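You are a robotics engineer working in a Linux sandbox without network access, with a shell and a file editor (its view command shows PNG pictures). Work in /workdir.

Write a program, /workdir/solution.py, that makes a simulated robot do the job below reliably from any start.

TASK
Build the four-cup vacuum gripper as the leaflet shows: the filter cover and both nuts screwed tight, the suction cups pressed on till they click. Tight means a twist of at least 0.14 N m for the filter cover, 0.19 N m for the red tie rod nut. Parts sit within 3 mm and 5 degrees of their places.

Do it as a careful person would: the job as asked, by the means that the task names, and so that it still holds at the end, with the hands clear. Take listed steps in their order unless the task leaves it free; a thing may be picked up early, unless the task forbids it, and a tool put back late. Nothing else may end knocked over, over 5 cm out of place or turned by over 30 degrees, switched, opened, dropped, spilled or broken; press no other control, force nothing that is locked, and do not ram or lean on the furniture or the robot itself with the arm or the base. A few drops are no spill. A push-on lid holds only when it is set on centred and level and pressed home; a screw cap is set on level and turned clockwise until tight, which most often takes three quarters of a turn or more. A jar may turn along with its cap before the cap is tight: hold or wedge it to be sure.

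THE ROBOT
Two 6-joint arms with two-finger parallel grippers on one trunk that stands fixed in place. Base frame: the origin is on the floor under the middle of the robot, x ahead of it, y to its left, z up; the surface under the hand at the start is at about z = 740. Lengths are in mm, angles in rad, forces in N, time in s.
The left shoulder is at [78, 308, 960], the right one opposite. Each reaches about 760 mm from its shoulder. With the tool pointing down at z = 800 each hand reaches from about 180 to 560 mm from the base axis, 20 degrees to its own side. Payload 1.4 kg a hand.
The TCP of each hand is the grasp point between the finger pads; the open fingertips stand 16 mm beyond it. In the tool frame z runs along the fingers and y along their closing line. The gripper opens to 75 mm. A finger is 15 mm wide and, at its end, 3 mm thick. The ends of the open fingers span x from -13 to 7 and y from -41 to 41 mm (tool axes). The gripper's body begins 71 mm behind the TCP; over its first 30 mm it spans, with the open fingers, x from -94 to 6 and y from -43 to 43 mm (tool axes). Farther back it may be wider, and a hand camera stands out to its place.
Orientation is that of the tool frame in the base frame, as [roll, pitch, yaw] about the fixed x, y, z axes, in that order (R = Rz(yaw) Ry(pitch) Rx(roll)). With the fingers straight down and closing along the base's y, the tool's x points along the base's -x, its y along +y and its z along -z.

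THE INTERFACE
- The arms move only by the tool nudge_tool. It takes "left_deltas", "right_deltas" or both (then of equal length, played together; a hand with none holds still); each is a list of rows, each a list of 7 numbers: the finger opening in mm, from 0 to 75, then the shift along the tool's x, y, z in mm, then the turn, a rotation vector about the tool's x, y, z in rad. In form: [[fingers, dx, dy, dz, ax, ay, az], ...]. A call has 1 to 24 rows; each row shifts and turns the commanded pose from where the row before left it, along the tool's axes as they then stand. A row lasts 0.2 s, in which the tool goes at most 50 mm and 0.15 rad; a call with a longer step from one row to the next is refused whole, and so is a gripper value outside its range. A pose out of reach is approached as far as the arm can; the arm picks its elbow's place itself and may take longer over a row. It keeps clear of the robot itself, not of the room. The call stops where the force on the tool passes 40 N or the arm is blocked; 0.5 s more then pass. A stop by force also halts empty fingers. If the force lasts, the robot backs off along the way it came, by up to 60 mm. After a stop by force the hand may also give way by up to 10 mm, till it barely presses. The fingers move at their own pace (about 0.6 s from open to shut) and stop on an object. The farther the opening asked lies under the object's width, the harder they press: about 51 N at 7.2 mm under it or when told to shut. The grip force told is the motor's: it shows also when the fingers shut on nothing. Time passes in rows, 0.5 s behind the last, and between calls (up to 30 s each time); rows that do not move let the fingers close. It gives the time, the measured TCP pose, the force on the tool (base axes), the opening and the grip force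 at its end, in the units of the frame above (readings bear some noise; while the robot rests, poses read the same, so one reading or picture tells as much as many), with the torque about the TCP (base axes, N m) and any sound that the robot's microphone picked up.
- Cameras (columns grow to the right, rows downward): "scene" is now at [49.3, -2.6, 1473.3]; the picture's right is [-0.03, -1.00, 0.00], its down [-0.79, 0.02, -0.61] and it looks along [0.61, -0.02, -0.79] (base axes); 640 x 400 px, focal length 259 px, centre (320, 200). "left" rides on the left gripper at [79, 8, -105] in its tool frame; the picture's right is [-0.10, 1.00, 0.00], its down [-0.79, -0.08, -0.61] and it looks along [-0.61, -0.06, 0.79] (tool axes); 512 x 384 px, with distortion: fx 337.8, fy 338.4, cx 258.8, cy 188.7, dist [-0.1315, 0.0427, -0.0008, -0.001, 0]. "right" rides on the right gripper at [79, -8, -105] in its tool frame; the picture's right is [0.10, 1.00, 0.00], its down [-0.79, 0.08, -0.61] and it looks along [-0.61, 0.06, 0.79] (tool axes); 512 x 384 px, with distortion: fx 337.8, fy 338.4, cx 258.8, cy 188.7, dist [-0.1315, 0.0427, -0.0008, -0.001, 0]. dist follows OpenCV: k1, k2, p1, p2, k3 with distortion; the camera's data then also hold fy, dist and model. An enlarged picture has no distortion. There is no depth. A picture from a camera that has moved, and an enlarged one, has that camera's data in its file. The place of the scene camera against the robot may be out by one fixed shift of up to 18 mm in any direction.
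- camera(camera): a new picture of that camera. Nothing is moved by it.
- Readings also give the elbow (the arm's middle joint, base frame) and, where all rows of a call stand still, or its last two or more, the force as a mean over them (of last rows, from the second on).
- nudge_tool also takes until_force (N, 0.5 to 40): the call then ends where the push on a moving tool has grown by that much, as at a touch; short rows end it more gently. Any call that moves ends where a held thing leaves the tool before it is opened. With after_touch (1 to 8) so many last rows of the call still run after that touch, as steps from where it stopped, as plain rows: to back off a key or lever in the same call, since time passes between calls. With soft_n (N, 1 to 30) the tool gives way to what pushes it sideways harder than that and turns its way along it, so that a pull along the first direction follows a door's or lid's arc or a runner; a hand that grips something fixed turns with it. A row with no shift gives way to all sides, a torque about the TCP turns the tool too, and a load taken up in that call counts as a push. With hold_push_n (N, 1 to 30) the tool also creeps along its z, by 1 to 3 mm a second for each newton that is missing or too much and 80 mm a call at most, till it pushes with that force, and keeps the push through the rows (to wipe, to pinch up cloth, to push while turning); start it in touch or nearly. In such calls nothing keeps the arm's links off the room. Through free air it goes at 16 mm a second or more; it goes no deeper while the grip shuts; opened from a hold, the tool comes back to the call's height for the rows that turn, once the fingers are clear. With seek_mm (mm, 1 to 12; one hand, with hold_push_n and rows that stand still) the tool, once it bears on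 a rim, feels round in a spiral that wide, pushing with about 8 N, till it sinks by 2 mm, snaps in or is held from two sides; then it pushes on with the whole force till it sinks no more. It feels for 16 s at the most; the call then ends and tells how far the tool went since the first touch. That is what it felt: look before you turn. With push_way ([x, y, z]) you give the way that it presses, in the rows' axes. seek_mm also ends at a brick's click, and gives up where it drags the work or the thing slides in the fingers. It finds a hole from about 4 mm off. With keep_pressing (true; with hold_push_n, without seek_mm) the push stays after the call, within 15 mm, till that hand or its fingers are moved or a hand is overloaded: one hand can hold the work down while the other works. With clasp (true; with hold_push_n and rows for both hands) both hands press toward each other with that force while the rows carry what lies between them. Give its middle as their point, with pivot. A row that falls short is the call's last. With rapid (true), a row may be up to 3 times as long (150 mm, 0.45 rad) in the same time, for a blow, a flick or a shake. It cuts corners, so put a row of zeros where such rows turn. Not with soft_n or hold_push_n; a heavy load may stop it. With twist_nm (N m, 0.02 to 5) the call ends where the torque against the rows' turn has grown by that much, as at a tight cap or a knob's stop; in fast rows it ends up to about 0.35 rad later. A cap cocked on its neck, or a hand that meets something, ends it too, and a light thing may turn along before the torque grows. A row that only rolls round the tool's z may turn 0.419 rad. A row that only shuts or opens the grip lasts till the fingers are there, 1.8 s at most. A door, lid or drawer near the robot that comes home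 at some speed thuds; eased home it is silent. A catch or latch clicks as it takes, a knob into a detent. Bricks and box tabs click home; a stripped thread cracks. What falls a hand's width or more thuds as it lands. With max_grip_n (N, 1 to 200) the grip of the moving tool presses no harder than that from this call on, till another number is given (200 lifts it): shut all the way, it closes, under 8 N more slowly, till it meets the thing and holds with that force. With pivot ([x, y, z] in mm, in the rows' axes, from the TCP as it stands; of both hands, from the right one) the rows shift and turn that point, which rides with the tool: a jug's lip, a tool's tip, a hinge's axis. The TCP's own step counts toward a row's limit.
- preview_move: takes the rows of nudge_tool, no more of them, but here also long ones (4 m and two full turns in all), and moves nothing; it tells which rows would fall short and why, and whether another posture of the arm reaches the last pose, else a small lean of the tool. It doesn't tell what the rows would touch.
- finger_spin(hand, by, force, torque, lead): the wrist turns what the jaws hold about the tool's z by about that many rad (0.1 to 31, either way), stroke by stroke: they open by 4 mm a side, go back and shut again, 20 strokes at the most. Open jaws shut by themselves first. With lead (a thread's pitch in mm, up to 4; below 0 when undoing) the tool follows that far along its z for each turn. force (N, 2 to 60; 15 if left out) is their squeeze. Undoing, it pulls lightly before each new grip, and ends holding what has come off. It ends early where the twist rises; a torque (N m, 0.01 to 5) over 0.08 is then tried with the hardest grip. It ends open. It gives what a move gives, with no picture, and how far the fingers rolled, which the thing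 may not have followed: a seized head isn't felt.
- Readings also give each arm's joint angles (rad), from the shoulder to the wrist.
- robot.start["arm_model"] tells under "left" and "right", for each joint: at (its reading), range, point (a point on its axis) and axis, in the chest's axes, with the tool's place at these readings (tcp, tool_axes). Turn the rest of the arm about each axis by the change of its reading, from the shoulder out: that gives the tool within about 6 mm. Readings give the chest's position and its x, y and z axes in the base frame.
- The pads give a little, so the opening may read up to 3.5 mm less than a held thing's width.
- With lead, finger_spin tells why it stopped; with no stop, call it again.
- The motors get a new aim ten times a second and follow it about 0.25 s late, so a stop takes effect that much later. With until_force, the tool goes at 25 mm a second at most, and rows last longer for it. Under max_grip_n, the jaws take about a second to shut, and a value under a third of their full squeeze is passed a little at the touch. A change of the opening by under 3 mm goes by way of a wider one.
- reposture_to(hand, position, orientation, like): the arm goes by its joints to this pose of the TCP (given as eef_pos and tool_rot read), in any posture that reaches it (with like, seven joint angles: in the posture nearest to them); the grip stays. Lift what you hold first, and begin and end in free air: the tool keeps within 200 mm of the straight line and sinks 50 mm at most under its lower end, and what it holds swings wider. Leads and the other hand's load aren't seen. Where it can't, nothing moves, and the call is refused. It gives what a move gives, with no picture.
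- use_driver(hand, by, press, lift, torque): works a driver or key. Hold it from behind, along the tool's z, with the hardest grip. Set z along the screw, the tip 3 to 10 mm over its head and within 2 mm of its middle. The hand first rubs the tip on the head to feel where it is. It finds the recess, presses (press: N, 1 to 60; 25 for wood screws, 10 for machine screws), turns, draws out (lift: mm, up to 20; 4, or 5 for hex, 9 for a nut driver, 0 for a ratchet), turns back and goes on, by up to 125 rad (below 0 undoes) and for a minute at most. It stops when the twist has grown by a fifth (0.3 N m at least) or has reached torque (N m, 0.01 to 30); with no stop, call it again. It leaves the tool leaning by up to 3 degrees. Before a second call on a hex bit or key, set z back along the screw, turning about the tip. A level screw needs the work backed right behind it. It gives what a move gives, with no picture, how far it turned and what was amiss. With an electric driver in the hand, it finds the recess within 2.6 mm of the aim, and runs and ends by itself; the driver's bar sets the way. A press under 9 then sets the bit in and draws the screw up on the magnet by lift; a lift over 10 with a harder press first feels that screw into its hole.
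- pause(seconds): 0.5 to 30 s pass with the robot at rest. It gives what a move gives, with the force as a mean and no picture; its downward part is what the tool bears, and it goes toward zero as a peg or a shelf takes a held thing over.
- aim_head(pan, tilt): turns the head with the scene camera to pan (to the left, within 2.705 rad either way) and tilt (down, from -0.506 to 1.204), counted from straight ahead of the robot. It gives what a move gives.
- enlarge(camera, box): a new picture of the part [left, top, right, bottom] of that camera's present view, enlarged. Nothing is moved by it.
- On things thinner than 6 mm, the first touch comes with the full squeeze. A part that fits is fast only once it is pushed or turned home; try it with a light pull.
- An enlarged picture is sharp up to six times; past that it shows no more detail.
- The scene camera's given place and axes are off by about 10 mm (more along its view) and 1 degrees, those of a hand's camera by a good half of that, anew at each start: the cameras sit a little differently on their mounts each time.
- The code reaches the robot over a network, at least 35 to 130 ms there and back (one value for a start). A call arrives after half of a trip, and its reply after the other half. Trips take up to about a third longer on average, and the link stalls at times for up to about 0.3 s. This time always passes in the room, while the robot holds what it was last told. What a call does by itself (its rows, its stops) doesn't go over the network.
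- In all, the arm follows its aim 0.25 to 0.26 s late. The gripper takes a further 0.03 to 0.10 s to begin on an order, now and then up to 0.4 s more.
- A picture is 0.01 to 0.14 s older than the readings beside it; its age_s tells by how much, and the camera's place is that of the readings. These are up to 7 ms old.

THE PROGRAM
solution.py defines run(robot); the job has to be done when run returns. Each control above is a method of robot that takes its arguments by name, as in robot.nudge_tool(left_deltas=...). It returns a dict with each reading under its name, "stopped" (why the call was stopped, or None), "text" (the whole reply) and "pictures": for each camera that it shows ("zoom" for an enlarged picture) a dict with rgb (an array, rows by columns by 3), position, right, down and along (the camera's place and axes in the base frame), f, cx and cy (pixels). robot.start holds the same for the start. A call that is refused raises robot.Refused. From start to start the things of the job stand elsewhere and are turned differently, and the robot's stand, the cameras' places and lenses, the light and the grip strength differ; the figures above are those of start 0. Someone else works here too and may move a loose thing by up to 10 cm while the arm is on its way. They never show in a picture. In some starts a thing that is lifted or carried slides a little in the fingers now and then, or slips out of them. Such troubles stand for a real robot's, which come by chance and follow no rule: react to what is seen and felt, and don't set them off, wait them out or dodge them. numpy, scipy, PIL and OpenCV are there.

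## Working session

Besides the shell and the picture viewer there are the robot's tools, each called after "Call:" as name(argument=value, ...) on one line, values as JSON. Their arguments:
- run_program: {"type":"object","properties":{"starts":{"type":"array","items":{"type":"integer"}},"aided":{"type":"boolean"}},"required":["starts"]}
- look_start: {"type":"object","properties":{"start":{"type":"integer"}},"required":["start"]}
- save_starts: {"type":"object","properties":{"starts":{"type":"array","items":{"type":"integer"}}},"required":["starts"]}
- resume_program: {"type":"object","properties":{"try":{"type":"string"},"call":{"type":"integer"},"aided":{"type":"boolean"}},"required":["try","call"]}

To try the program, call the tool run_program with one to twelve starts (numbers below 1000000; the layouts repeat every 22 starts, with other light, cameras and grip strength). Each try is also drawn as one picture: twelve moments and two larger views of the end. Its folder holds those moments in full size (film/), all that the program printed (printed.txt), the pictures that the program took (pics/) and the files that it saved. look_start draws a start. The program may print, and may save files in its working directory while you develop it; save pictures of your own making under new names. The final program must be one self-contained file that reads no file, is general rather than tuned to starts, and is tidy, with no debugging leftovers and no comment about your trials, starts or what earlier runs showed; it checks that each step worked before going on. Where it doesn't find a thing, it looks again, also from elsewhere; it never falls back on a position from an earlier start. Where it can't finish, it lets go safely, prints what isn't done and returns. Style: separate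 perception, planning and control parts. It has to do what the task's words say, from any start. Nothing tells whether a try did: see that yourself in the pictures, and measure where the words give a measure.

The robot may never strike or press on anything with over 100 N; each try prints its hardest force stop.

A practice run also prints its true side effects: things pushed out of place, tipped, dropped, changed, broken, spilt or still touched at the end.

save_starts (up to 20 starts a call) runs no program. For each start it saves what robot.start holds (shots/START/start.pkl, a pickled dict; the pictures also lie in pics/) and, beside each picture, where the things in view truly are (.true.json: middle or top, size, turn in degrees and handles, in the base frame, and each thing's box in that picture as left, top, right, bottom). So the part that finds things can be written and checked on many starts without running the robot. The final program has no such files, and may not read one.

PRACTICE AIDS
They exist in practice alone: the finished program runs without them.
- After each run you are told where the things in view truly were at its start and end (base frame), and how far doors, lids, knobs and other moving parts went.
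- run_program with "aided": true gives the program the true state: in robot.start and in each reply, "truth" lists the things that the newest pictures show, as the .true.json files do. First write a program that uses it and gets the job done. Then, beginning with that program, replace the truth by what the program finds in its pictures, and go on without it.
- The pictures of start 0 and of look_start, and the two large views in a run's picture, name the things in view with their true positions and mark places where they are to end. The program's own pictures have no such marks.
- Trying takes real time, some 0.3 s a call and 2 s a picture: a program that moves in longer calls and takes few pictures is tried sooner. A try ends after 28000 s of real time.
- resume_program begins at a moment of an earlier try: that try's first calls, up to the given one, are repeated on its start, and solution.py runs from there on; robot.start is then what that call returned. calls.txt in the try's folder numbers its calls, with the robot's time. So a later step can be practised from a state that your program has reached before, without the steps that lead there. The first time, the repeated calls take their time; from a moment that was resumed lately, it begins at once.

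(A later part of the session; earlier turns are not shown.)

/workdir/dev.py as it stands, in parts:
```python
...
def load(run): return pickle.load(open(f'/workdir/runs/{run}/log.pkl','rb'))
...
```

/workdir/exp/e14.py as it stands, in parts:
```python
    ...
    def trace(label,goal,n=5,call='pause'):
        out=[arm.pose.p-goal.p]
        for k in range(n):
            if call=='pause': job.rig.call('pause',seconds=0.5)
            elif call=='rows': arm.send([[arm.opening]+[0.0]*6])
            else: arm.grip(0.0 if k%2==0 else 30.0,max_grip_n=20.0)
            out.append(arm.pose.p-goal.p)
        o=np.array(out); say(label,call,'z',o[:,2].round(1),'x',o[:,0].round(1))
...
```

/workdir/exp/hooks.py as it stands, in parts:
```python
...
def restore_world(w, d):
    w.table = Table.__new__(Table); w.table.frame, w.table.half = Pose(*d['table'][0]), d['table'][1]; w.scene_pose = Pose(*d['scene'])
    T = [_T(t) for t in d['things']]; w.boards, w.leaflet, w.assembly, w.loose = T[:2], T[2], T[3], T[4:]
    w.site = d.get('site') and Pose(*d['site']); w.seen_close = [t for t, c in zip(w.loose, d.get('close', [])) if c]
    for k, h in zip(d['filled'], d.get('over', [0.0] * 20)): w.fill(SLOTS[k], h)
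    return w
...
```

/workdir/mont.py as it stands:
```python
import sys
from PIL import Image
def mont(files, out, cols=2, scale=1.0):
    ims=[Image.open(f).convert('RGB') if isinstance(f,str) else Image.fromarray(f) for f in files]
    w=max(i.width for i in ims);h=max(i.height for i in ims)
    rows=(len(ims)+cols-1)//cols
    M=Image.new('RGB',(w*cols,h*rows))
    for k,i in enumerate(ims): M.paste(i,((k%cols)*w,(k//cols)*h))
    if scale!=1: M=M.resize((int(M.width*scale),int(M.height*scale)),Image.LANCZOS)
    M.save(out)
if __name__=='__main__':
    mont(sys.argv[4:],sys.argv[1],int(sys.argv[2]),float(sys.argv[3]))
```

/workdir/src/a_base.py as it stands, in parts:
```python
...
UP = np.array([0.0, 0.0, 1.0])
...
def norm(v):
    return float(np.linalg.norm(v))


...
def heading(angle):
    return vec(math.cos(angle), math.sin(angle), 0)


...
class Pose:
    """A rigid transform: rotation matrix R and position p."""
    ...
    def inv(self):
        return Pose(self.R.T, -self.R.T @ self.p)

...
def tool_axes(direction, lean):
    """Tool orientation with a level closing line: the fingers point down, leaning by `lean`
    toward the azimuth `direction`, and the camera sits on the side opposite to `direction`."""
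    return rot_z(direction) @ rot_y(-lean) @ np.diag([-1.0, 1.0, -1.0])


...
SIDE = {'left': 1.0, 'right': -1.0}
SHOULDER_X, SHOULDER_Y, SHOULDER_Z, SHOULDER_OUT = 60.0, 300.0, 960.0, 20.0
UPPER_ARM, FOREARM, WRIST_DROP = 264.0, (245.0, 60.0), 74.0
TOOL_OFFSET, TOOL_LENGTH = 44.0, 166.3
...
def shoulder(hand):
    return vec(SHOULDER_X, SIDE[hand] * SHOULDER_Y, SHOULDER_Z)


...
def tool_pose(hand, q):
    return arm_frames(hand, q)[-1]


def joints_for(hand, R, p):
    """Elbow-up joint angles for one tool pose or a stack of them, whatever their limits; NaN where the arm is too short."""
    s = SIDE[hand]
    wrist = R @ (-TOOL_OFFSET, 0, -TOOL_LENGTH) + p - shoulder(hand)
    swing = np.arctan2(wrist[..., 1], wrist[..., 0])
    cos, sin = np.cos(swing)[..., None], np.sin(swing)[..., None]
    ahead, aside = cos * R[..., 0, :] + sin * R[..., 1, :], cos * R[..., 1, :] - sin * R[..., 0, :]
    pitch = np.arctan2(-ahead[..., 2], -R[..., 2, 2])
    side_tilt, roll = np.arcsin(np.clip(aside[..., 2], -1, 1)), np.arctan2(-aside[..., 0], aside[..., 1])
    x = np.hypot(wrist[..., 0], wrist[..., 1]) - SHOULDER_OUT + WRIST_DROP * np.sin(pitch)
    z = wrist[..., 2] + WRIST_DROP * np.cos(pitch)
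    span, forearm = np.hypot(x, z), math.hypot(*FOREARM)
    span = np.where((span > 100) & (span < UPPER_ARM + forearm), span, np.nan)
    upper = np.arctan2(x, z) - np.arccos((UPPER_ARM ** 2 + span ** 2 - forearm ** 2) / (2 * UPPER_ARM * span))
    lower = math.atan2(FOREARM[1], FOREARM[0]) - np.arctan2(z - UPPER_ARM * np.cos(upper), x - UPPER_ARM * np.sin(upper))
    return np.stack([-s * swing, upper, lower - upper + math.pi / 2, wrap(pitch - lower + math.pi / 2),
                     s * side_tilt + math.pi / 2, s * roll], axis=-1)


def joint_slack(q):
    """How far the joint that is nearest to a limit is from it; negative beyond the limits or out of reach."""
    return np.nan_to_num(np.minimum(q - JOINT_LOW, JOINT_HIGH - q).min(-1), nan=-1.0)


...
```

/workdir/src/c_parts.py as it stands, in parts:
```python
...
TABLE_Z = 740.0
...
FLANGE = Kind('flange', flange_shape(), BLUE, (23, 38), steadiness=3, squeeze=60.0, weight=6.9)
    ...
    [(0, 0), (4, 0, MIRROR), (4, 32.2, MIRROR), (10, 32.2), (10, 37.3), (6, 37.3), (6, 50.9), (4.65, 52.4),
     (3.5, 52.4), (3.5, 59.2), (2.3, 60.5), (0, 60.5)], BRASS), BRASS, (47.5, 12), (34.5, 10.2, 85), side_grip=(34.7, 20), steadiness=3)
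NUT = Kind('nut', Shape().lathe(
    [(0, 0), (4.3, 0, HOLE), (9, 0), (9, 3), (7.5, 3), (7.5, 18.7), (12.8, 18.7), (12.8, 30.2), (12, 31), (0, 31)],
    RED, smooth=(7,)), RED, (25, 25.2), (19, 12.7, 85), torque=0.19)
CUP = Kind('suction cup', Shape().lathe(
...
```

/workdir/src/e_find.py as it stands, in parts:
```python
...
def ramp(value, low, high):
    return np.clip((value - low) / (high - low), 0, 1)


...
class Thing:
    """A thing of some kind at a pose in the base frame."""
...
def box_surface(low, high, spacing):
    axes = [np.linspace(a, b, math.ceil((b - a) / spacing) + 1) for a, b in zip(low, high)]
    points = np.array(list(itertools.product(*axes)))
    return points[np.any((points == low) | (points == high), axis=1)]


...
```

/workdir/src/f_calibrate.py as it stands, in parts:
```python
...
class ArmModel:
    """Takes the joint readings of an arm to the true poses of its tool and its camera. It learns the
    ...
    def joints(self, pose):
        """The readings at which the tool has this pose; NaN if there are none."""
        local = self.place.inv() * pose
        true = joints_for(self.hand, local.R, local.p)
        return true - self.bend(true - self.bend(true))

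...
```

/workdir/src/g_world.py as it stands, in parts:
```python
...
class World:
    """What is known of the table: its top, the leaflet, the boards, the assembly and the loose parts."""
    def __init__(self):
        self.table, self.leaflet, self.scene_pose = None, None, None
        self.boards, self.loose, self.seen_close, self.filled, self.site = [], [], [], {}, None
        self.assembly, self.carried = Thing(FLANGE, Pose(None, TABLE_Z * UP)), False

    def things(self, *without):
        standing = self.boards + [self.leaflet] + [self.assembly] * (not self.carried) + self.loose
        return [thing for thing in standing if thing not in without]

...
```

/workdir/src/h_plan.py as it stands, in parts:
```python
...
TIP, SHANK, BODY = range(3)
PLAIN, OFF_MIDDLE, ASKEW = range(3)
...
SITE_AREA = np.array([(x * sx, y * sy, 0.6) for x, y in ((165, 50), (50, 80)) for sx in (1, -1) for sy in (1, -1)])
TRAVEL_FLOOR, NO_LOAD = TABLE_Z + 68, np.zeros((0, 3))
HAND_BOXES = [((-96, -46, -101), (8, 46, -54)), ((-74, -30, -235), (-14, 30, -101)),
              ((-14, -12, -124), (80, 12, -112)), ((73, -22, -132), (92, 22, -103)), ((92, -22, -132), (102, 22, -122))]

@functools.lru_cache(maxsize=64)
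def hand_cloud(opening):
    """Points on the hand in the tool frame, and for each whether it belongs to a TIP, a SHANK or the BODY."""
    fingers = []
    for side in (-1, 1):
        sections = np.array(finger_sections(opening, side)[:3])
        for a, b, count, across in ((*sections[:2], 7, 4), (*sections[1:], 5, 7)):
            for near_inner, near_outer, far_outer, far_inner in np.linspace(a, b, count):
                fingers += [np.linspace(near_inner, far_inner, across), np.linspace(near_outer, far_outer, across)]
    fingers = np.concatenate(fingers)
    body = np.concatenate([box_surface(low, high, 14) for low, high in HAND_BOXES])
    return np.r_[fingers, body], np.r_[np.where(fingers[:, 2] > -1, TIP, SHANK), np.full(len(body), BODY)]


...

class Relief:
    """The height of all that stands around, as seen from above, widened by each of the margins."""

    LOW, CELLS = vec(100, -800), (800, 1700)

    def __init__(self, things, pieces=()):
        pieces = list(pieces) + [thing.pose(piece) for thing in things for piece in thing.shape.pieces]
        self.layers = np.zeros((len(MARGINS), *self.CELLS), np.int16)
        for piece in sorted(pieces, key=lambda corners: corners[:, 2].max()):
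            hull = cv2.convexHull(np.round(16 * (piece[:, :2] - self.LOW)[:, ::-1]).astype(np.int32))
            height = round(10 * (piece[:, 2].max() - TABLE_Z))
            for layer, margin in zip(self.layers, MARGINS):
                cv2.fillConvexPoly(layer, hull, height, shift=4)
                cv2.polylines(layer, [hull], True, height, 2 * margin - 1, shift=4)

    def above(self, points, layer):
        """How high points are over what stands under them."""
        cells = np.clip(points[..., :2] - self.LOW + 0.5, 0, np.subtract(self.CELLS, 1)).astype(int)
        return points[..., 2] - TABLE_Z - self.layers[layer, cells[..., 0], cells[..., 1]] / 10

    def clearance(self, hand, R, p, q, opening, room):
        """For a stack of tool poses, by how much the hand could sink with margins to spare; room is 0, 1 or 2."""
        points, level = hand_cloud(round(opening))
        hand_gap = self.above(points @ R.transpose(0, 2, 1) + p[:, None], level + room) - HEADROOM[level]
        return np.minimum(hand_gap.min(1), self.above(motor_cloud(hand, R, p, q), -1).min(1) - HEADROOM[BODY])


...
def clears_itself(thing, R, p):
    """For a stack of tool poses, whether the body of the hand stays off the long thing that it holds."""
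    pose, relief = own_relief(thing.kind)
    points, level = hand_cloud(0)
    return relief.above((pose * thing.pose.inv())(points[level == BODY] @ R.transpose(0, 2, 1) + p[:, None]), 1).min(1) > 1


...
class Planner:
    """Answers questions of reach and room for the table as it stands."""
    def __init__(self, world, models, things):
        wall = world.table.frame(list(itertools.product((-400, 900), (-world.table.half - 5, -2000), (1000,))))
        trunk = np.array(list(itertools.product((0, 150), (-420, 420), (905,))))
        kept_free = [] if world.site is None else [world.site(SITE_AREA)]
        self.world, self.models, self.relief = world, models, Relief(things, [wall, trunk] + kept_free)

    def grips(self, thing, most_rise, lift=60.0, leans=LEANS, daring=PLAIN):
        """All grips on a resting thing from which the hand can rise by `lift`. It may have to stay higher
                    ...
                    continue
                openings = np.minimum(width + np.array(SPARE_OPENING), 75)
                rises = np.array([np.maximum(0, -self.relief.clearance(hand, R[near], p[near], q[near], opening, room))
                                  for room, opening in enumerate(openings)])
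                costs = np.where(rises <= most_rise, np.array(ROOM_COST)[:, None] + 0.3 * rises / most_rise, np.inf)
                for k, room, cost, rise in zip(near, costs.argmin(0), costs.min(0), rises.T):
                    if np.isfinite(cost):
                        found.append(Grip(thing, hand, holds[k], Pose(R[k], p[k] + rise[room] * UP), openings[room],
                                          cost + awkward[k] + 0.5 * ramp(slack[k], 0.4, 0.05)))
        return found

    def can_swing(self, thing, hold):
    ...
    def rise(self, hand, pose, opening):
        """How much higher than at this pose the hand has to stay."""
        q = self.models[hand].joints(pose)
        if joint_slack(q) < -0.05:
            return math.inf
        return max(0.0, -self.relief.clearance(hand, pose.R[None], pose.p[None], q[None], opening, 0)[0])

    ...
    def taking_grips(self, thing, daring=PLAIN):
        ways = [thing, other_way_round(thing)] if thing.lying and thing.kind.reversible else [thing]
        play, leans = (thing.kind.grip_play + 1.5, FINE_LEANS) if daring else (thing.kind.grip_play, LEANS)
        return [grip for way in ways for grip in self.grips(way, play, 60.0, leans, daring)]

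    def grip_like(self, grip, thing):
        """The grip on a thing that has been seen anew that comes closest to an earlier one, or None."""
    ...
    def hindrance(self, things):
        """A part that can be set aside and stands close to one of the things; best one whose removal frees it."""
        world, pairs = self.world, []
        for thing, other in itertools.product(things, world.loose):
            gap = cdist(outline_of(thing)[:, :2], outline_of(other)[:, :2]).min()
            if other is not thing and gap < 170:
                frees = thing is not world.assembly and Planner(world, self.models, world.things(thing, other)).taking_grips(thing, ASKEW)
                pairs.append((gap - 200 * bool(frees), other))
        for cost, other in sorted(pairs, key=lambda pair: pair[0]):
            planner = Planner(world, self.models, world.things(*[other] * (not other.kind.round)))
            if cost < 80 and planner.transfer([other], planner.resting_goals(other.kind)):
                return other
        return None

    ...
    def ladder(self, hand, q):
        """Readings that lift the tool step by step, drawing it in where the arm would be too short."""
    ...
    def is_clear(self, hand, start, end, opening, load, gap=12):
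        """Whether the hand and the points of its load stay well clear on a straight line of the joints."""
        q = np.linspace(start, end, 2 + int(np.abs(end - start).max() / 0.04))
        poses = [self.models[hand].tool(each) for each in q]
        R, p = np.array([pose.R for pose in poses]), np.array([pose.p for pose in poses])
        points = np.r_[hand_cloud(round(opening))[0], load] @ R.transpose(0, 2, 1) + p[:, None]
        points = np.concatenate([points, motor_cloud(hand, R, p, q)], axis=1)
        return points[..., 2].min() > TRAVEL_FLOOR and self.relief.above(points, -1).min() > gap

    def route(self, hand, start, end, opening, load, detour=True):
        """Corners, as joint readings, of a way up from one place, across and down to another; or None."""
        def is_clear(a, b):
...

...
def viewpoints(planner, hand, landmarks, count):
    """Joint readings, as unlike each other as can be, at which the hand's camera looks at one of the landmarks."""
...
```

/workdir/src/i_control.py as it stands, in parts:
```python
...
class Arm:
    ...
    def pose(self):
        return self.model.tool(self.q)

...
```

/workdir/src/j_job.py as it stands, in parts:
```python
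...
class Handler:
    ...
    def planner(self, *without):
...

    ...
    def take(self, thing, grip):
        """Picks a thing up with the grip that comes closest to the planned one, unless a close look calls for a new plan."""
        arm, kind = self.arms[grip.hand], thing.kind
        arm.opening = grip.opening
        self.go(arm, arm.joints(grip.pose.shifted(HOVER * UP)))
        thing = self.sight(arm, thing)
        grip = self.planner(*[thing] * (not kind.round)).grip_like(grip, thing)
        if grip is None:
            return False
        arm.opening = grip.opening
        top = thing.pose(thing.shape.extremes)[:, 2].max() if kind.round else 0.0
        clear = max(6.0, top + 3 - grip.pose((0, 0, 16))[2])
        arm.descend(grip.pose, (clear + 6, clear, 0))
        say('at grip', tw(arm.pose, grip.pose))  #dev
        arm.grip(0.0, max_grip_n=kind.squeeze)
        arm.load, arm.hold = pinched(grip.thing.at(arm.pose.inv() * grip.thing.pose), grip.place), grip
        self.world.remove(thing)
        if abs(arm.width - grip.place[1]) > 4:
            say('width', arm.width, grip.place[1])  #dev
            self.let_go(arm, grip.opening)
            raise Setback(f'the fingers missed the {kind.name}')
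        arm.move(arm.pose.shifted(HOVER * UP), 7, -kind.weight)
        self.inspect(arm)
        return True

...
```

```bash
cd /workdir; cat src/e_find.py | sed -n 1,400p
```

```text
# ======================================================================================
# Perception: finding things by their colours and outlines
# ======================================================================================

# Colours are log(red / green) and log(blue / green), counted from the colour of the table.
GROUND_COLOUR = {NOTHING: (0, 0), GREEN: (-0.085, -0.085), BEIGE: (0.125, -0.07)}
GREY_COLOUR = vec(0.075, 0.085)
HUES = {BRASS: (0.28, -0.96), RED: (1, 0.03), TEAL: (-1, 0.08), BLUE: (-0.7, 0.7)}
GREYS = (METAL, MIRROR, WIRE, WHITE)
EDGE_WORTH = 3.0
BORDER = 50
UPRIGHT_BONUS = 1.15


def ramp(value, low, high):
    return np.clip((value - low) / (high - low), 0, 1)


def pixel_grid(low, high):
    return np.stack(np.meshgrid(np.arange(low[0], high[0]), np.arange(low[1], high[1])), axis=-1).astype(float)


def window(image, low, high):
    """A rectangle cut from an image, filled with zeros where it lies outside."""
    cut = np.zeros((high[1] - low[1], high[0] - low[0]), np.float32)
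    (u0, v0), (u1, v1) = np.maximum(low, 0), np.minimum(high, image.shape[::-1])
    if u1 > u0 and v1 > v0:
        cut[v0 - low[1]:v1 - low[1], u0 - low[0]:u1 - low[0]] = image[v0:v1, u0:u1]
    return cut


def chroma(rgb):
    level = np.log(rgb + 6)
    return level[..., ::2] - level[..., 1:2]


def silhouette(view, bodies):
    """The materials that some bodies show in a view, and the first and last pixel of their box."""
    corners = view.project(np.concatenate([pose(shape.box_corners) for shape, pose in bodies]))
    low = np.clip(np.floor(corners.min(0)) - 1, -BORDER, view.size + BORDER - 2).astype(int)
    high = np.clip(np.ceil(corners.max(0)) + 2, low + 2, view.size + BORDER).astype(int)
    rays = view.rays(pixel_grid(low, high))
    return cast_all(bodies, view.pose.p, rays.reshape(-1, 3))[1].reshape(rays.shape[:2]), low, high


class Evidence:
    """For each material, how much each pixel of a view speaks for a yet unknown thing made of it.
    It is reckoned on a picture with so many times fewer pixels each way as `factor` says."""

    def __init__(self, view, factor, known=(), table=None):
        self.fine, self.view, self.maps = view, view.reduced(factor), {}
        self.known = np.zeros(self.view.rgb.shape[:2], int)
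        self.open = self.view.rgb.max(-1) > 0
        if table:
            self.open &= table.holds(self.view.on_level(pixel_grid((0, 0), self.view.size.astype(int)), TABLE_Z), 1)
        for body in known:
            self.paint(body)
        self.hidden = np.zeros(self.open.shape, bool)
        for body in self.view.occluders():
            self.hidden |= self.shown(body) > 0
        self.open &= ~self.hidden
        ground = np.zeros(self.known.shape + (2,), np.float32)
        for material, colour in GROUND_COLOUR.items():
            ground[self.known == material] = colour
        colour, bright = chroma(self.view.rgb), np.log(self.view.rgb[..., 1] + 6)
        bare = self.open & ~self.view.glare & (self.known <= BEIGE) & (np.linalg.norm(colour - ground, axis=-1) < 0.05)
        if bare.sum() > 200:
            colour -= np.median((colour - ground)[bare], axis=0)
        self.bright = bright - (np.median(bright[bare]) if bare.sum() > 200 else np.percentile(bright, 75))
        self.likeness = self.likenesses(colour, ground, self.roughness(factor))
        self.edges = self.edge_field(colour) * ~self.hidden[..., None]

    def roughness(self, factor):
        """How much a surface is striped at the scale of a spring's coils."""
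        grey = np.log(self.fine.reduced(max(1, factor // 2)).rgb[..., 1] + 6)
        ripple = np.clip(600 * np.abs(grey - cv2.GaussianBlur(grey, (0, 0), 1.3)), 0, 255).astype(np.uint8)
        ripple = cv2.resize(cv2.medianBlur(ripple, 11), self.known.shape[::-1], interpolation=cv2.INTER_AREA)
        return ramp(ripple / 600, 0.04, 0.11)

    def likenesses(self, colour, ground, rough):
        strength = np.linalg.norm(colour, axis=-1) + 1e-6
        like = {m: ramp(strength, 0.2, 0.45) * ramp(colour @ hue / strength, 0.8, 0.92) for m, hue in HUES.items()}
        toward, pale = GREY_COLOUR - ground, strength < 0.25
        grey = ((colour - ground) * toward).sum(-1) / (toward ** 2).sum(-1) * pale * ramp(colour[..., 1], -0.07, -0.03)
        grey = np.where(self.view.glare, 0.4, grey)
        like[BLACK] = ramp(-self.bright, 0.7, 1.1) * (strength < 0.3)
        like[METAL] = like[WHITE] = like[PAPER] = ramp(grey, 0.15, 0.55) * (1 - like[BLACK]) * (1 - 0.6 * rough)
        like[MIRROR] = ramp(grey, 0.12, 0.45) * ~self.view.glare
        like[WIRE] = pale * np.maximum(rough * ramp(cv2.blur(grey, (3, 3)), -0.15, 0.15), 0.25 * like[MIRROR])
        for material in (GREEN, BEIGE):
            like[material] = ramp(np.linalg.norm(colour - GROUND_COLOUR[material], axis=-1), 0.07, 0.04)
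        like[BEIGE] = np.maximum(like[BEIGE], 0.5 * self.view.glare)
        return like

    def edge_field(self, colour):
        """Edge strength times the cosine and the sine of twice the direction across the edge."""
        layers = np.dstack([self.bright, 1.5 * np.clip(colour, -0.3, 0.3)]).astype(np.float32)
        gx, gy = cv2.Sobel(layers, -1, 1, 0) / 4, cv2.Sobel(layers, -1, 0, 1) / 4
        field = np.dstack([(gx * gx - gy * gy).sum(-1), 2 * (gx * gy).sum(-1)])
        return field / (np.linalg.norm(field, axis=-1, keepdims=True) + 0.12 ** 2)

    def shown(self, body):
        material, low, _ = silhouette(self.view, [body])
        return window(material, -low, self.view.size.astype(int) - low).astype(int)

    def paint(self, body):
        """Enters a body as known."""
        material = self.shown(body)
        self.known = np.where((material > BEIGE) | (self.known == NOTHING), material, self.known)
        self.open &= material != PAPER
        self.maps = {}

    def near(self, materials):
        return cv2.dilate(np.isin(self.known, materials).astype(np.uint8), np.ones((3, 3))) > 0

    def of(self, material):
        if material not in self.maps:
            taken = self.near(range(METAL, PAPER + 1))
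            if material in ('cos', 'sin'):
                worth = self.edges[..., int(material == 'sin')] * np.where(taken, 0.3, 1.0)
            else:
                like = self.likeness[material] * ~self.near(GREYS + (HOLE, BLACK) if material in GREYS else [material])
                doubt = {MIRROR: 0.05, WHITE: 0.6, PAPER: 0.3}.get(material, 1.0)
                worth = (like - (1 - like) * np.where(taken, 0.15, 1.0) * doubt) * self.open
            self.maps[material] = worth.astype(np.float32)
        return self.maps[material]

    def blobs(self, materials, least):
        """The middle pixels of the patches of `least` mm2 or more that nothing known explains, largest first."""
        mask = np.any([self.of(material) > 0.2 for material in materials], axis=0).astype(np.uint8)
        _, _, stats, middles = cv2.connectedComponentsWithStats(cv2.morphologyEx(mask, cv2.MORPH_CLOSE, np.ones((3, 3))))
        found = [(stat[cv2.CC_STAT_AREA] / self.view.scale(self.view.on_level(middle, TABLE_Z + 20)) ** 2, tuple(middle))
                 for stat, middle in zip(stats[1:], middles[1:]) if stat[cv2.CC_STAT_AREA] > 3]
        return [vec(*middle) for area, middle in sorted(found, reverse=True) if area > least]

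    def slide(self, bodies, steps, scale, others=()):
        """Slides the image of some bodies by up to so many pixels: the best worth (mm2), its share of
        the greatest possible worth, and the shift that has it."""
        material, low, high = silhouette(self.view, bodies)
        layers = {m: (material == m).astype(np.float32) for m in np.unique(material) if m not in (NOTHING, HOLE)}
        outline = Outline(self.view, bodies, others, 1.5, 2 - BORDER)
        if not layers or not len(outline):
            return 0.0, 0.0, np.zeros(2)
        shown = window(~self.hidden, low, high)
        greatest = sum((layer * shown).sum() for layer in layers.values()) + len(outline) * 1.5 * EDGE_WORTH * scale
        u, v = np.clip(np.round(outline.pixels).astype(int) - low, 0, high - low - 1).T
        nx, ny = outline.normals.T
        for name, value in (('cos', nx * nx - ny * ny), ('sin', 2 * nx * ny)):
            layers[name] = np.zeros(material.shape, np.float32)
            np.add.at(layers[name], (v, u), value * 1.5 * EDGE_WORTH * scale)
        worth = sum(cv2.matchTemplate(window(self.of(m), low - steps, high + steps), layer, cv2.TM_CCORR)
                    for m, layer in layers.items())
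        _, best, _, where = cv2.minMaxLoc(worth)
        return best / scale ** 2, best / greatest, vec(*where) - steps

    def match(self, shape, pose, reach):
        """As slide, for one body that moves on its level by up to `reach` mm; gives its pose last."""
        middle = pose(shape.middle)
        scale = self.view.scale(middle)
        worth, share, shift = self.slide([(shape, pose)], math.ceil(reach * scale), scale)
        return worth, share, centred_on(self.view, self.view.project(middle) + shift, shape, pose)


class Thing:
    """A thing of some kind at a pose in the base frame."""

    def __init__(self, kind, pose, shape=None):
        self.kind, self.pose, self.shape = kind, pose, shape or kind.shape

    def at(self, pose):
        return Thing(self.kind, pose, self.shape)

    @property
    def body(self):
        return self.shape, self.pose

    @property
    def middle(self):
        return self.pose(self.shape.middle)

    @property
    def lying(self):
        return abs(self.pose.axis[2]) < 0.7

    @property
    def inverted(self):
        return self.pose.axis[2] <= -0.7


def bodies_of(things):
    return [thing.body for thing in things]


def resting_prior(thing, height_error):
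    """How far a thing that rests on something may be from a first guess of its pose."""
    if not thing.kind.round:
        return pose_prior((8, 8, height_error), (0.01 * height_error, 0.006 * height_error, 0.1), rot_z(thing.pose.yaw))
    if thing.lying:
        return pose_prior((5, 5, height_error + 0.5), (0.02, 0.08, 0.25), rot_z(azimuth(thing.pose.axis)))
    return pose_prior((5, 5, height_error), (0.01, 0.01, 0.1))


def ground_level(spots, boards):
    on_board = [np.all(np.abs(board.pose.inv()(spots)[..., :2]) < BOARD_SIZE / 2, axis=-1) for board in boards]
    return TABLE_Z + BOARD_TOP * np.any(on_board, axis=0)


def box_surface(low, high, spacing):
    axes = [np.linspace(a, b, math.ceil((b - a) / spacing) + 1) for a, b in zip(low, high)]
    points = np.array(list(itertools.product(*axes)))
    return points[np.any((points == low) | (points == high), axis=1)]


@functools.lru_cache(maxsize=None)
def footprint(kind):
    """Points under a thing that stands upright, in its own frame."""
    low, high = kind.shape.box_corners[[0, -1]]
    points = box_surface(low, (*high[:2], low[2]), 4)
    return points[np.isfinite(kind.shape.cast(1e4 * UP, (points * 0.98 - 1e4 * UP) / 1e4)[0])]


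def laid_down(bar, boards):
    """A bar as it comes to rest at its place: on a board, on the table, or slanting from one to the other."""
    flat = Pose(rot_z(bar.pose.yaw), bar.pose.p)
    ground = flat(footprint(bar.kind))
    ground[:, 2] = ground_level(ground, boards)
    planes = ConvexHull(np.r_[ground, [flat.p - 100 * UP]]).equations
    planes = planes[planes[:, 2] > 0.95]
    rises = -(planes[:, :3] @ flat.p + planes[:, 3]) / planes[:, 2]
    return bar.at(Pose(turn_onto(UP, planes[rises.argmin(), :3]) @ flat.R, flat.p + rises.min() * UP))


def resting_poses(kind, spot):
    poses = [kind.upright(spot)] + ([] if kind.reversible else [kind.inverted(spot)])
    return poses + [kind.lying(spot, k * math.pi / 8) for k in range(8 if kind.reversible else 16)]


def centred_on(view, pixel, shape, pose):
    middle = pose(shape.middle)
    return pose.shifted(view.on_level(pixel, middle[2]) - middle)


class Sighting:
    """A guess at a thing after it has been fitted to a view, and how well it explains that view."""

    def __init__(self, thing, evidence, others, height_error, reaches=(4, 3, 2, 2)):
        view = evidence.fine
        self.fit = fit_edges([view], [thing.body], others, reaches, resting_prior(thing, height_error))
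        self.thing = thing.at(self.fit.motion * thing.pose)
        worth, self.share, _ = evidence.match(*self.thing.body, 0)
        length = self.fit.count * OUTLINE_STEP / view.scale(thing.middle)
        self.worth = worth + 2 * EDGE_WORTH * length * (self.fit.support - 0.45)
        self.worth *= 1.0 if self.thing.lying or self.thing.inverted else UPRIGHT_BONUS


def explain_blob(evidence, pixel, kinds, known, boards, height_error):
    """The best sighting of a round part, of any of the kinds and in any resting pose, near a pixel."""
    level = ground_level(evidence.view.on_level(pixel, TABLE_Z + 20), boards)
    sightings = []
    for kind in kinds:
        tries = [evidence.match(kind.shape, centred_on(evidence.view, pixel, kind.shape, pose), 22)
                 for pose in resting_poses(kind, level * UP)]
        tries = sorted(tries[:2], key=lambda t: -t[0]) + sorted(tries[2:], key=lambda t: -t[0])[:2]
        for worth, _, pose in tries:
            if worth < 0.6 * max(t[0] for t in tries):
                continue
            seen = evidence.view.project(pose(kind.shape.middle))
            for ground in (TABLE_Z, TABLE_Z + BOARD_TOP):
                thing = Thing(kind, centred_on(evidence.view, seen, kind.shape, pose.shifted((ground - level) * UP)))
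                if ground_level(thing.middle, boards) == ground:
                    sightings.append(Sighting(thing, evidence, known, height_error))
    return max(sightings, key=lambda s: s.worth, default=None)


def find_round_parts(evidence, kinds, known, boards, height_error):
    """Explains the coloured and the grey patches of a view one by one; the sightings, best first."""
    found, known = [], list(known)
    for materials in ((TEAL,), (RED,), (BRASS,), GREYS):
        suspects = [kind for kind in kinds if kind.material in materials]
        tried = []
        while suspects and len(tried) < 24:
            fresh = [pixel for pixel in evidence.blobs(materials, 50) if all(norm(pixel - t) > 3 for t in tried)]
            if not fresh:
                break
            tried.append(fresh[0])
            best = explain_blob(evidence, fresh[0], suspects, known, boards, height_error)
            if best and best.share > 0.22 and best.worth > 300:
                found.append(best)
                known.append(best.thing.body)
                evidence.paint(best.thing.body)
    return sorted(found, key=lambda s: -s.worth)


def best_match(evidence, thing, guesses, reach):
    """The best matching pose of a large thing within so many mm of any of the guesses, or None."""
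    pose = max([(0.0, 0.0, None)] + [evidence.match(thing.shape, guess, reach) for guess in guesses], key=lambda t: t[0])[2]
    if pose is None:
        return None
    tries = [evidence.match(thing.shape, Pose(rot_z(turn * RAD) @ pose.R, pose.p), 12) for turn in (-3, -1.5, 0, 1.5, 3)]
    return thing.at(max(tries, key=lambda t: t[0])[2])


def find_large(evidence, thing, yaws, seeds=2):
    """A board, a bar or the flange, sought at the largest patches of its material and where it was last."""
    guesses = [centred_on(evidence.view, pixel, thing.shape, Pose(rot_z(yaw), thing.pose.p))
               for pixel in evidence.blobs([thing.kind.material], 300)[:seeds] for yaw in yaws]
    return best_match(evidence, thing, guesses + [thing.pose] * bool(thing.pose.p[0]), 70)


def sight_bar(evidence, guess, others, boards, height_error):
    """The sighting of a bar from a rough guess at its pose."""
    bar = Sighting(guess, evidence, others, 6, (16, 12, 8, 6, 4, 3)).thing
    for _ in range(2):
        seen = evidence.view.project(bar.middle)
        sighting = Sighting(bar.at(centred_on(evidence.view, seen, *laid_down(bar, boards).body)), evidence, others, height_error)
        bar = sighting.thing
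    return sighting


def refined(view, thing, others=()):
    """A large thing that stands flat on the table, fitted to a view."""
    prior = pose_prior((20, 20, 0.1), (1e-3, 1e-3, 0.1))
    return thing.at(fit_edges([view], [thing.body], others, (12, 8, 6, 4, 3, 2, 2), prior, thing.pose.p).motion * thing.pose)


def level_camera(view, things):
    """The camera pose at which the given things lie flat on the table. Their poses are refined too."""
    fits = [fit_edges([view], [thing.body], bodies_of(t for t in things if t is not thing), (12, 10, 8, 6, 4, 3, 2, 2))
            for thing in things]
    seen = [(fit.motion * thing.pose, np.linalg.cholesky(fit.information + 1e-6 * np.eye(6)).T, thing)
            for fit, thing in zip(fits, things)]
    pivot = np.mean([thing.pose.p for thing in things], axis=0)

    def motion(x):
        return Pose(None, pivot).nudged(vec(0, 0, x[0], x[1], x[2], 0)) * Pose(None, -pivot)

    def flat(x, k):
        return Pose(rot_z(x[5 + 3 * k]), (x[3 + 3 * k], x[4 + 3 * k], TABLE_Z))

    def misfit(x):
        middles = [Pose(None, thing.shape.middle) for thing in things]
        return np.concatenate([x[:3] / (30, 0.03, 0.03)] + [
            root @ (motion(x) * pose * middles[k]).twist_to(flat(x, k) * middles[k]) for k, (pose, root, _) in enumerate(seen)])

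    x = least_squares(misfit, np.r_[0, 0, 0, [v for pose, _, _ in seen for v in (*pose.p[:2], pose.yaw)]],
                      x_scale='jac', loss='soft_l1').x
    for k, thing in enumerate(things):
        thing.pose = flat(x, k)
    return motion(x) * view.pose


def straight_border(points):
    """Slope and offset of the line x = slope * y + offset that most of the (x, y) points lie on."""
    ends = points[np.linspace(0, len(points) - 1, 14).astype(int)]
    lines = [np.polyfit((a[1], b[1]), (a[0], b[0]), 1) for a, b in itertools.combinations(ends, 2) if abs(a[1] - b[1]) > 40]
    close = max((np.abs(np.polyval(line, points[:, 1]) - points[:, 0]) < 4 for line in lines), key=np.sum)
    return np.polyfit(points[close, 1], points[close, 0], 1)


class Table:
    """The table top: a frame in the middle of its front edge with x pointing across it, and its half length."""

    DEPTH = 560.0

    def __init__(self, view):
        x, y = np.meshgrid(np.arange(150.0, 900, 2), np.arange(-900.0, 900, 2), indexing='ij')
        ground = np.dstack([x, y, np.full(x.shape, TABLE_Z)])
        pixels = view.project(ground)
        rgb = view.sample(cv2.GaussianBlur(view.rgb, (0, 0), 1.5), pixels)
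        seen = view.holds(pixels, 4) & (rgb[..., 1] > 0)
        lit = rgb[..., 1] > 0.45 * np.median(rgb[seen][:, 1])
        colour = chroma(rgb)
        top = seen & lit & ((colour.sum(-1) < 0.07) & (np.abs(colour).max(-1) < 0.16))
        _, labels, stats, _ = cv2.connectedComponentsWithStats(
            cv2.morphologyEx(top.astype(np.uint8), cv2.MORPH_OPEN, np.ones((5, 5))))
        top = labels == 1 + stats[1:, cv2.CC_STAT_AREA].argmax()
        columns = np.flatnonzero(top.any(0) & (np.abs(y[0]) < 520))
        slope, offset = straight_border(ground[top.argmax(0)[columns], columns][:, :2])
        frame = Pose(rot_z(-math.atan(slope)), (offset, 0, TABLE_Z))
        right, left = np.percentile(frame.inv()(ground[top])[:, 1], (0.15, 99.85))
        self.frame, self.half = frame * Pose(None, (0, (left + right) / 2, 0)), (left - right) / 2

    def holds(self, points, margin=0.0):
        local = self.frame.inv()(points)
        return (local[..., 0] > margin) & (local[..., 0] < self.DEPTH) & (np.abs(local[..., 1]) < self.half - margin)
```

```bash
cd /workdir; cp -r src tmp/src_022; cat > tmp/p1.py <<'EOF'
from tmp.ed import *
sub('src/a_base.py','''def joints_for(hand, R, p):''','''def tool_poses(hand, q):
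    """As tool_pose, for a stack of joint readings: the rotations and the positions."""
    s = SIDE[hand]
    swing, upper, lower, pitch = -s * q[:, 0], q[:, 1], q[:, 1] + q[:, 2] - math.pi / 2, q[:, 1:4].sum(1) - math.pi
    wrist = Rotation.from_euler('ZYX', np.c_[swing, pitch, s * (q[:, 4] - math.pi / 2)])
    R = (wrist * Rotation.from_rotvec(s * q[:, 5:] * UP)).as_matrix() * (-1, 1, -1)
    out = SHOULDER_OUT + UPPER_ARM * np.sin(upper) + FOREARM[0] * np.cos(lower) + FOREARM[1] * np.sin(lower) - WRIST_DROP * np.sin(pitch)
    up = UPPER_ARM * np.cos(upper) - FOREARM[0] * np.sin(lower) + FOREARM[1] * np.cos(lower) - WRIST_DROP * np.cos(pitch)
    return R, shoulder(hand) + np.c_[out * np.cos(swing), out * np.sin(swing), up] + R @ (TOOL_OFFSET, 0, TOOL_LENGTH)


def joints_for(hand, R, p):''')
f='src/h_plan.py'
sub(f,'''TRAVEL_FLOOR, NO_LOAD''','''TRUNK_FRONT, TRUNK_TOP = 175.0, 860.0
TRAVEL_FLOOR, NO_LOAD''')
sub(f,'''class Relief:''','''def clears_trunk(hand, q):
    """For a stack of joint readings, whether the robot would let its hand go there; it keeps it well off its own body."""
    R, p = tool_poses(hand, q)
    points = hand_cloud(50)[0][::2] @ R.transpose(0, 2, 1) + p[:, None]
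    return ~((points[..., 0] < TRUNK_FRONT) & (points[..., 2] < TRUNK_TOP)).any(1)


class Relief:''')
sub(f,'''    points, level = hand_cloud(0)
    return relief.above((pose * thing.pose.inv())(points[level == BODY] @ R.transpose(0, 2, 1) + p[:, None]), 1).min(1) > 1
''','''    return relief.above((pose * thing.pose.inv())(body_cloud(9) @ R.transpose(0, 2, 1) + p[:, None]), 1).min(1) > 1
''')
sub(f,'''@functools.lru_cache(maxsize=64)
def hand_cloud''','''@functools.lru_cache(maxsize=None)
def body_cloud(spacing):
    return np.concatenate([box_surface(low, high, spacing) for low, high in HAND_BOXES])


@functools.lru_cache(maxsize=None)
def hand_cloud''')
sub(f,'''    fingers = np.concatenate(fingers)
    body = np.concatenate([box_surface(low, high, 14) for low, high in HAND_BOXES])
''','''    fingers, body = np.concatenate(fingers), body_cloud(14)
''')
sub(f,'''        self.world, self.models, self.relief = world, models, Relief(things, [wall, trunk] + kept_free)
''','''        self.world, self.models, self.things = world, models, things
        self.relief = Relief(things, [wall, trunk] + kept_free)

    def without(self, *things):
        left = [thing for thing in self.things if thing not in things]
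        return self if len(left) == len(self.things) else Planner(self.world, self.models, left)
''')
sub(f,'''                if not thing.kind.round:
                    near = near[clears_itself(thing, R[near], p[near])]
                if not len(near):
''','''                if len(near):
                    near = near[clears_trunk(hand, q[near]) & (thing.kind.round or clears_itself(thing, R[near], p[near]))]
                if not len(near):
''')
sub(f,'''                                          cost + awkward[k] + 0.5 * ramp(slack[k], 0.4, 0.05)))
        return found
''','''                                          cost + awkward[k] + 0.5 * ramp(slack[k], 0.4, 0.05) + self.bad_luck(hand, R[k], p[k])))
        return found

    def bad_luck(self, hand, R, p):
        """The extra cost of a grip that is like those with which a step has failed."""
        return 0.8 * sum(grip.hand == hand and norm(grip.pose.p - p) < 25 and np.trace(grip.pose.R.T @ R) > 2.85
                         for grip in self.world.failed_grips)
''')
sub(f,'''        if joint_slack(q) < -0.05:
            return math.inf''','''        if joint_slack(q) < -0.05 or not clears_trunk(hand, q[None])[0]:
            return math.inf''')
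sub(f,'''        return [grip for way in ways for grip in self.grips(way, play, 60.0, leans, daring)]
''','''        planner = self.without(thing)
        return [grip for way in ways for grip in planner.grips(way, play, 60.0, leans, daring)]
''')
sub(f,'''Planner(world, self.models, world.things(thing, other)).taking_grips(thing, ASKEW)''','''self.without(thing, other).taking_grips(thing, ASKEW)''')
sub(f,'''            planner = Planner(world, self.models, world.things(*[other] * (not other.kind.round)))
''','''            planner = self if other.kind.round else self.without(other)
''')
sub(f,'''        return points[..., 2].min() > TRAVEL_FLOOR and self.relief.above(points, -1).min() > gap
''','''        return points[..., 2].min() > TRAVEL_FLOOR and self.relief.above(points, -1).min() > gap and clears_trunk(hand, q).all()
''')
sub('src/g_world.py','''        self.assembly, self.carried = Thing(FLANGE, Pose(None, TABLE_Z * UP)), False
''','''        self.assembly, self.carried, self.failed_grips = Thing(FLANGE, Pose(None, TABLE_Z * UP)), False, []
''')
sub('src/c_parts.py',"BRASS, (47.5, 12), (34.5, 10.2, 85), side_grip=(34.7, 20), steadiness=3)","BRASS, (34.7, 20), (34.5, 10.2, 85), steadiness=3, squeeze=45.0)")
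sub('src/c_parts.py',"RED, (25, 25.2), (19, 12.7, 85), torque=0.19)","RED, (25, 25.2), (19, 12.7, 85), low_grip=(3, 18), torque=0.19)")
sub('src/j_job.py',"grip = self.planner(*[thing] * (not kind.round)).grip_like(grip, thing)","grip = self.planner(thing).grip_like(grip, thing)")
EOF
./py tmp/p1.py; cat > tmp/t1.py <<'EOF'
from dev import *
q=np.random.rand(5,6)+.3
for h in SIDE:
    R,p=tool_poses(h,q); print(max(abs(R[k]-tool_pose(h,q[k]).R).max()+abs(p[k]-tool_pose(h,q[k]).p).max() for k in range(5)))
d=pickle.load(open('tmp/body.pkl','rb')); print(type(d),len(d),[len(x) for x in d], d[0][0], d[1][0], d[2][0])
EOF
./py tmp/t1.py; grep -h -i 'snap' runs/022_start6/moves.txt | head -3 | cut -c1-500
```

```text
2.278177646530821e-13
2.278177646530821e-13
<class 'tuple'> 3 [227, 7346, 230] ('left', array([ 1.28,  0.71,  1.32,  1.31,  1.7 , -0.57]), array([ 1.28,  0.72,  1.35,  1.27,  1.7 , -0.57])) ('left', array([ 0.29, -0.25,  2.26,  1.05,  1.46, -0.95])) ('left', array([ 1.28,  0.72,  1.35,  1.27,  1.7 , -0.57]))
[1138 2166.0] nudge l 7  p [384.7, 105.4, 875.3] F [0.8, -0.3, 0.0] T [-0.04, 0.02, -0.02] w 30.4 16.5 ['heard: snap', 'stops so far: 1, the hardest at 40 N']
[1171 2235.2] nudge l 2 {'hold_push_n': 5.0, 'seek_mm': 2.5, 'push_way': [-0.17858943108581485, -0.0011407812207067252, 0.9839230222546129]} p [426.6, 174.3, 874.2] F [-0.49, -0.17, 3.14] T [0.03, 0.06, 0.0] w 30.8 16.7 ['the left tool went since the first touch: [0.0, 1.2, -0.2]', 'heard: snap', 'stops so far: 1, the hardest at 40 N', 'stopped in row 2 (left hand): it sank and bears again, or is held from two sides; the commanded pose is now the measured one']
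[1203 2287.5] nudge r 2 {'hold_push_n': 5.0, 'seek_mm': 2.5, 'push_way': [0.11160358266298243, 1.3265686642653671e-05, 0.9937528063662554]} p [340.4, 66.3, 882.8] F [0.18, 0.25, 3.44] T [0.01, 0.0, -0.02] w 30.4 16.6 ['the right tool went since the first touch: [-0.2, -0.3, -0.4]', 'heard: snap', 'stops so far: 1, the hardest at 40 N', 'stopped in row 2 (right hand): it sank and bears again, or is held from two sides; the commanded pose is now the measured one']
```

```bash
cd /workdir; cat > tmp/t1.py <<'EOF'
from dev import *
B,OK,BAD=pickle.load(open('tmp/body.pkl','rb'))
for name,S in (('B',[(b[0],b[1]) for b in B]),('OK',OK),('BAD',BAD)):
    r=np.concatenate([clears_trunk(h,np.array([s[1] for s in S if s[0]==h])) for h in SIDE]); print(name,len(r),r.sum())
EOF
./py tmp/t1.py; grep -h -B3 -A3 'SETBACK' runs/022_start17/log.txt | head -30 | cut -c1-200; tail -5 runs/022_start17/moves.txt | cut -c1-300; ls runs/022_start17 | grep -c .; ls runs/022_start17 | grep -E 'pkl' | tail -3
```

```text
B 227 188
OK 7346 7014
BAD 230 44
[19 6s] SURVEY missing [] TRUE[  7.  -16.3   0. ] tilt0 yaw-150.0
[44 70s] calibrated 9 [2.76 3.13 4.03 2.77 2.41 1.65 2.92 1.96 1.67]
[59 91s] SETBACK no clear way for the arm was found
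[59 91s] SETBACK no clear way for the arm was found
[59 91s] SETBACK no clear way for the arm was found
[59 91s] SETBACK no clear way for the arm was found
[59 91s] SETBACK no clear way for the arm was found
[49 80.1] nudge r 1  p [386.3, -84.0, 877.1] F [-0.37, -0.17, 0.33] T [0.02, 0.02, 0.0] w 75.0 0.2 
[52 84.8] nudge r 14  p [316.7, 43.7, 878.9] F [0.3, -0.9, 0.9] T [0.02, 0.02, 0.01] w 75.0 0.0 
[53 86.0] nudge r 1  p [316.7, 43.9, 878.6] F [-0.23, -0.2, 0.04] T [-0.03, -0.01, 0.0] w 19.7 0.1 
[55 87.1] nudge r 1  p [317.4, 43.2, 878.4] F [0.2, 0.81, -0.08] T [0.02, 0.03, -0.03] w 75.0 0.2 
[58 91.2] nudge r 11  p [461.1, -48.3, 889.9] F [2.1, 0.1, -0.4] T [-0.02, -0.01, 0.04] w 75.0 0.0 
10
v0019_scan.pkl
```

```bash
cd /workdir; cat > tmp/t1.py <<'EOF'
from dev import *
B,OK,BAD=pickle.load(open('tmp/body.pkl','rb'))
def f(hand,q,op,st,X,Z):
    R, p = tool_poses(hand, q)
    points = hand_cloud(op)[0][::st] @ R.transpose(0, 2, 1) + p[:, None]
    return ~((points[..., 0] < X) & (points[..., 2] < Z)).any(1)
for op,st,X,Z in ((50,2,175,860),(50,1,175,860),(75,1,175,860),(75,1,180,870),(75,2,180,880),(75,2,185,860),(75,2,175,900)):
    o=[]
    for name,S in (('B',[(b[0],b[2]) for b in B]),('OK',OK),('BAD',BAD)):
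        r=np.concatenate([f(h,np.array([s[1] for s in S if s[0]==h]),op,st,X,Z) for h in SIDE]); o+=[name,len(r),r.sum()]
    print(op,st,X,Z,o)
for h,q in BAD:
    if f(h,q[None],75,1,175,860)[0]:
        T=tool_pose(h,q); P=T(hand_cloud(75)[0]); m=P[:,2]<900; print(h,T.p,P[P[:,0].argmin()], P[m][P[m][:,0].argmin()] if m.any() else '')
EOF
./py tmp/t1.py | head -40
```

```text
50 2 175 860 ['B', 227, np.int64(41), 'OK', 7346, np.int64(7014), 'BAD', 230, np.int64(44)]
50 1 175 860 ['B', 227, np.int64(6), 'OK', 7346, np.int64(6921), 'BAD', 230, np.int64(9)]
75 1 175 860 ['B', 227, np.int64(2), 'OK', 7346, np.int64(6694), 'BAD', 230, np.int64(5)]
75 1 180 870 ['B', 227, np.int64(2), 'OK', 7346, np.int64(6149), 'BAD', 230, np.int64(5)]
75 2 180 880 ['B', 227, np.int64(1), 'OK', 7346, np.int64(6028), 'BAD', 230, np.int64(4)]
75 2 185 860 ['B', 227, np.int64(9), 'OK', 7346, np.int64(6417), 'BAD', 230, np.int64(12)]
75 2 175 900 ['B', 227, np.int64(2), 'OK', 7346, np.int64(5749), 'BAD', 230, np.int64(3)]
left [180.34 335.41 910.  ] [  66.22  506.54 1048.9 ] [ 92.22 414.13 893.06]
left [180.41 220.02 890.  ] [   8.98  146.94 1053.94] [ 57.69 196.73 897.3 ]
left [190.09 283.1  910.  ] [  69.7   112.92 1044.71] [ 96.47 200.7  899.92]
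right [ 173.84 -259.59  920.  ] [  63.38 -289.5  1043.36] 
right [ 190.34 -340.45  880.  ] [  69.26 -326.19  995.97] [ 178.36 -292.49  898.29]
```

```bash
cd /workdir; cat > tmp/p2.py <<'EOF'
from tmp.ed import *
sub('src/h_plan.py',"hand_cloud(50)[0][::2] @","hand_cloud(75)[0] @")
EOF
./py tmp/p2.py; cat > tmp/t2.py <<'EOF'
from dev import *
d=pickle.load(open('runs/022_start17/v0019_scan.pkl','rb')); w=restore_world(World(),d['state'])
models={h:ArmModel(h) for h in SIDE}; P=Planner(w,models,w.things())
hand='right'; Q=viewpoints(P,hand,[w.assembly.pose.p],5)
out=SIDE[hand]*.55; park=models[hand].joints(Pose(tool_axes(out, 0.55), shoulder(hand) + 290 * heading(out) + 190 * UP))
for q in Q:
    L=P.ladder(hand,q)
    print(q,tool_pose(hand,q).p,len(L),[int(P.is_clear(hand,r,r,75,NO_LOAD)) for r in L],P.route(hand,q,park,75,NO_LOAD) is not None,[P.route(hand,q,e,75,NO_LOAD) is not None for e in Q])
print(w.assembly.pose.p)
EOF
./py tmp/t2.py
```

```text
[ 0.58  0.5   1.61  0.83  1.53 -0.2 ] [390.28 -87.15 873.37] 7 [1, 1, 1, 1, 1, 1, 1] True [True, True, True, True, True]
[1.03 0.65 1.37 1.12 2.08 1.56] [314.4   45.66 879.89] 5 [1, 1, 1, 1, 1] True [True, True, True, True, True]
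[0.34 0.96 0.9  1.37 1.17 1.37] [461.54 -48.39 892.43] 2 [1, 1] True [True, True, True, True, True]
[ 0.15  0.71  1.26  1.24  1.07 -1.7 ] [ 481.25 -196.21  879.89] 4 [1, 1, 1, 1] True [True, True, True, True, True]
[ 0.83  0.57  1.32  1.16  1.97 -1.81] [435.66 -42.73 952.31] 4 [1, 1, 1, 1] True [True, True, True, True, True]
[447.95 -40.69 740.  ]
```

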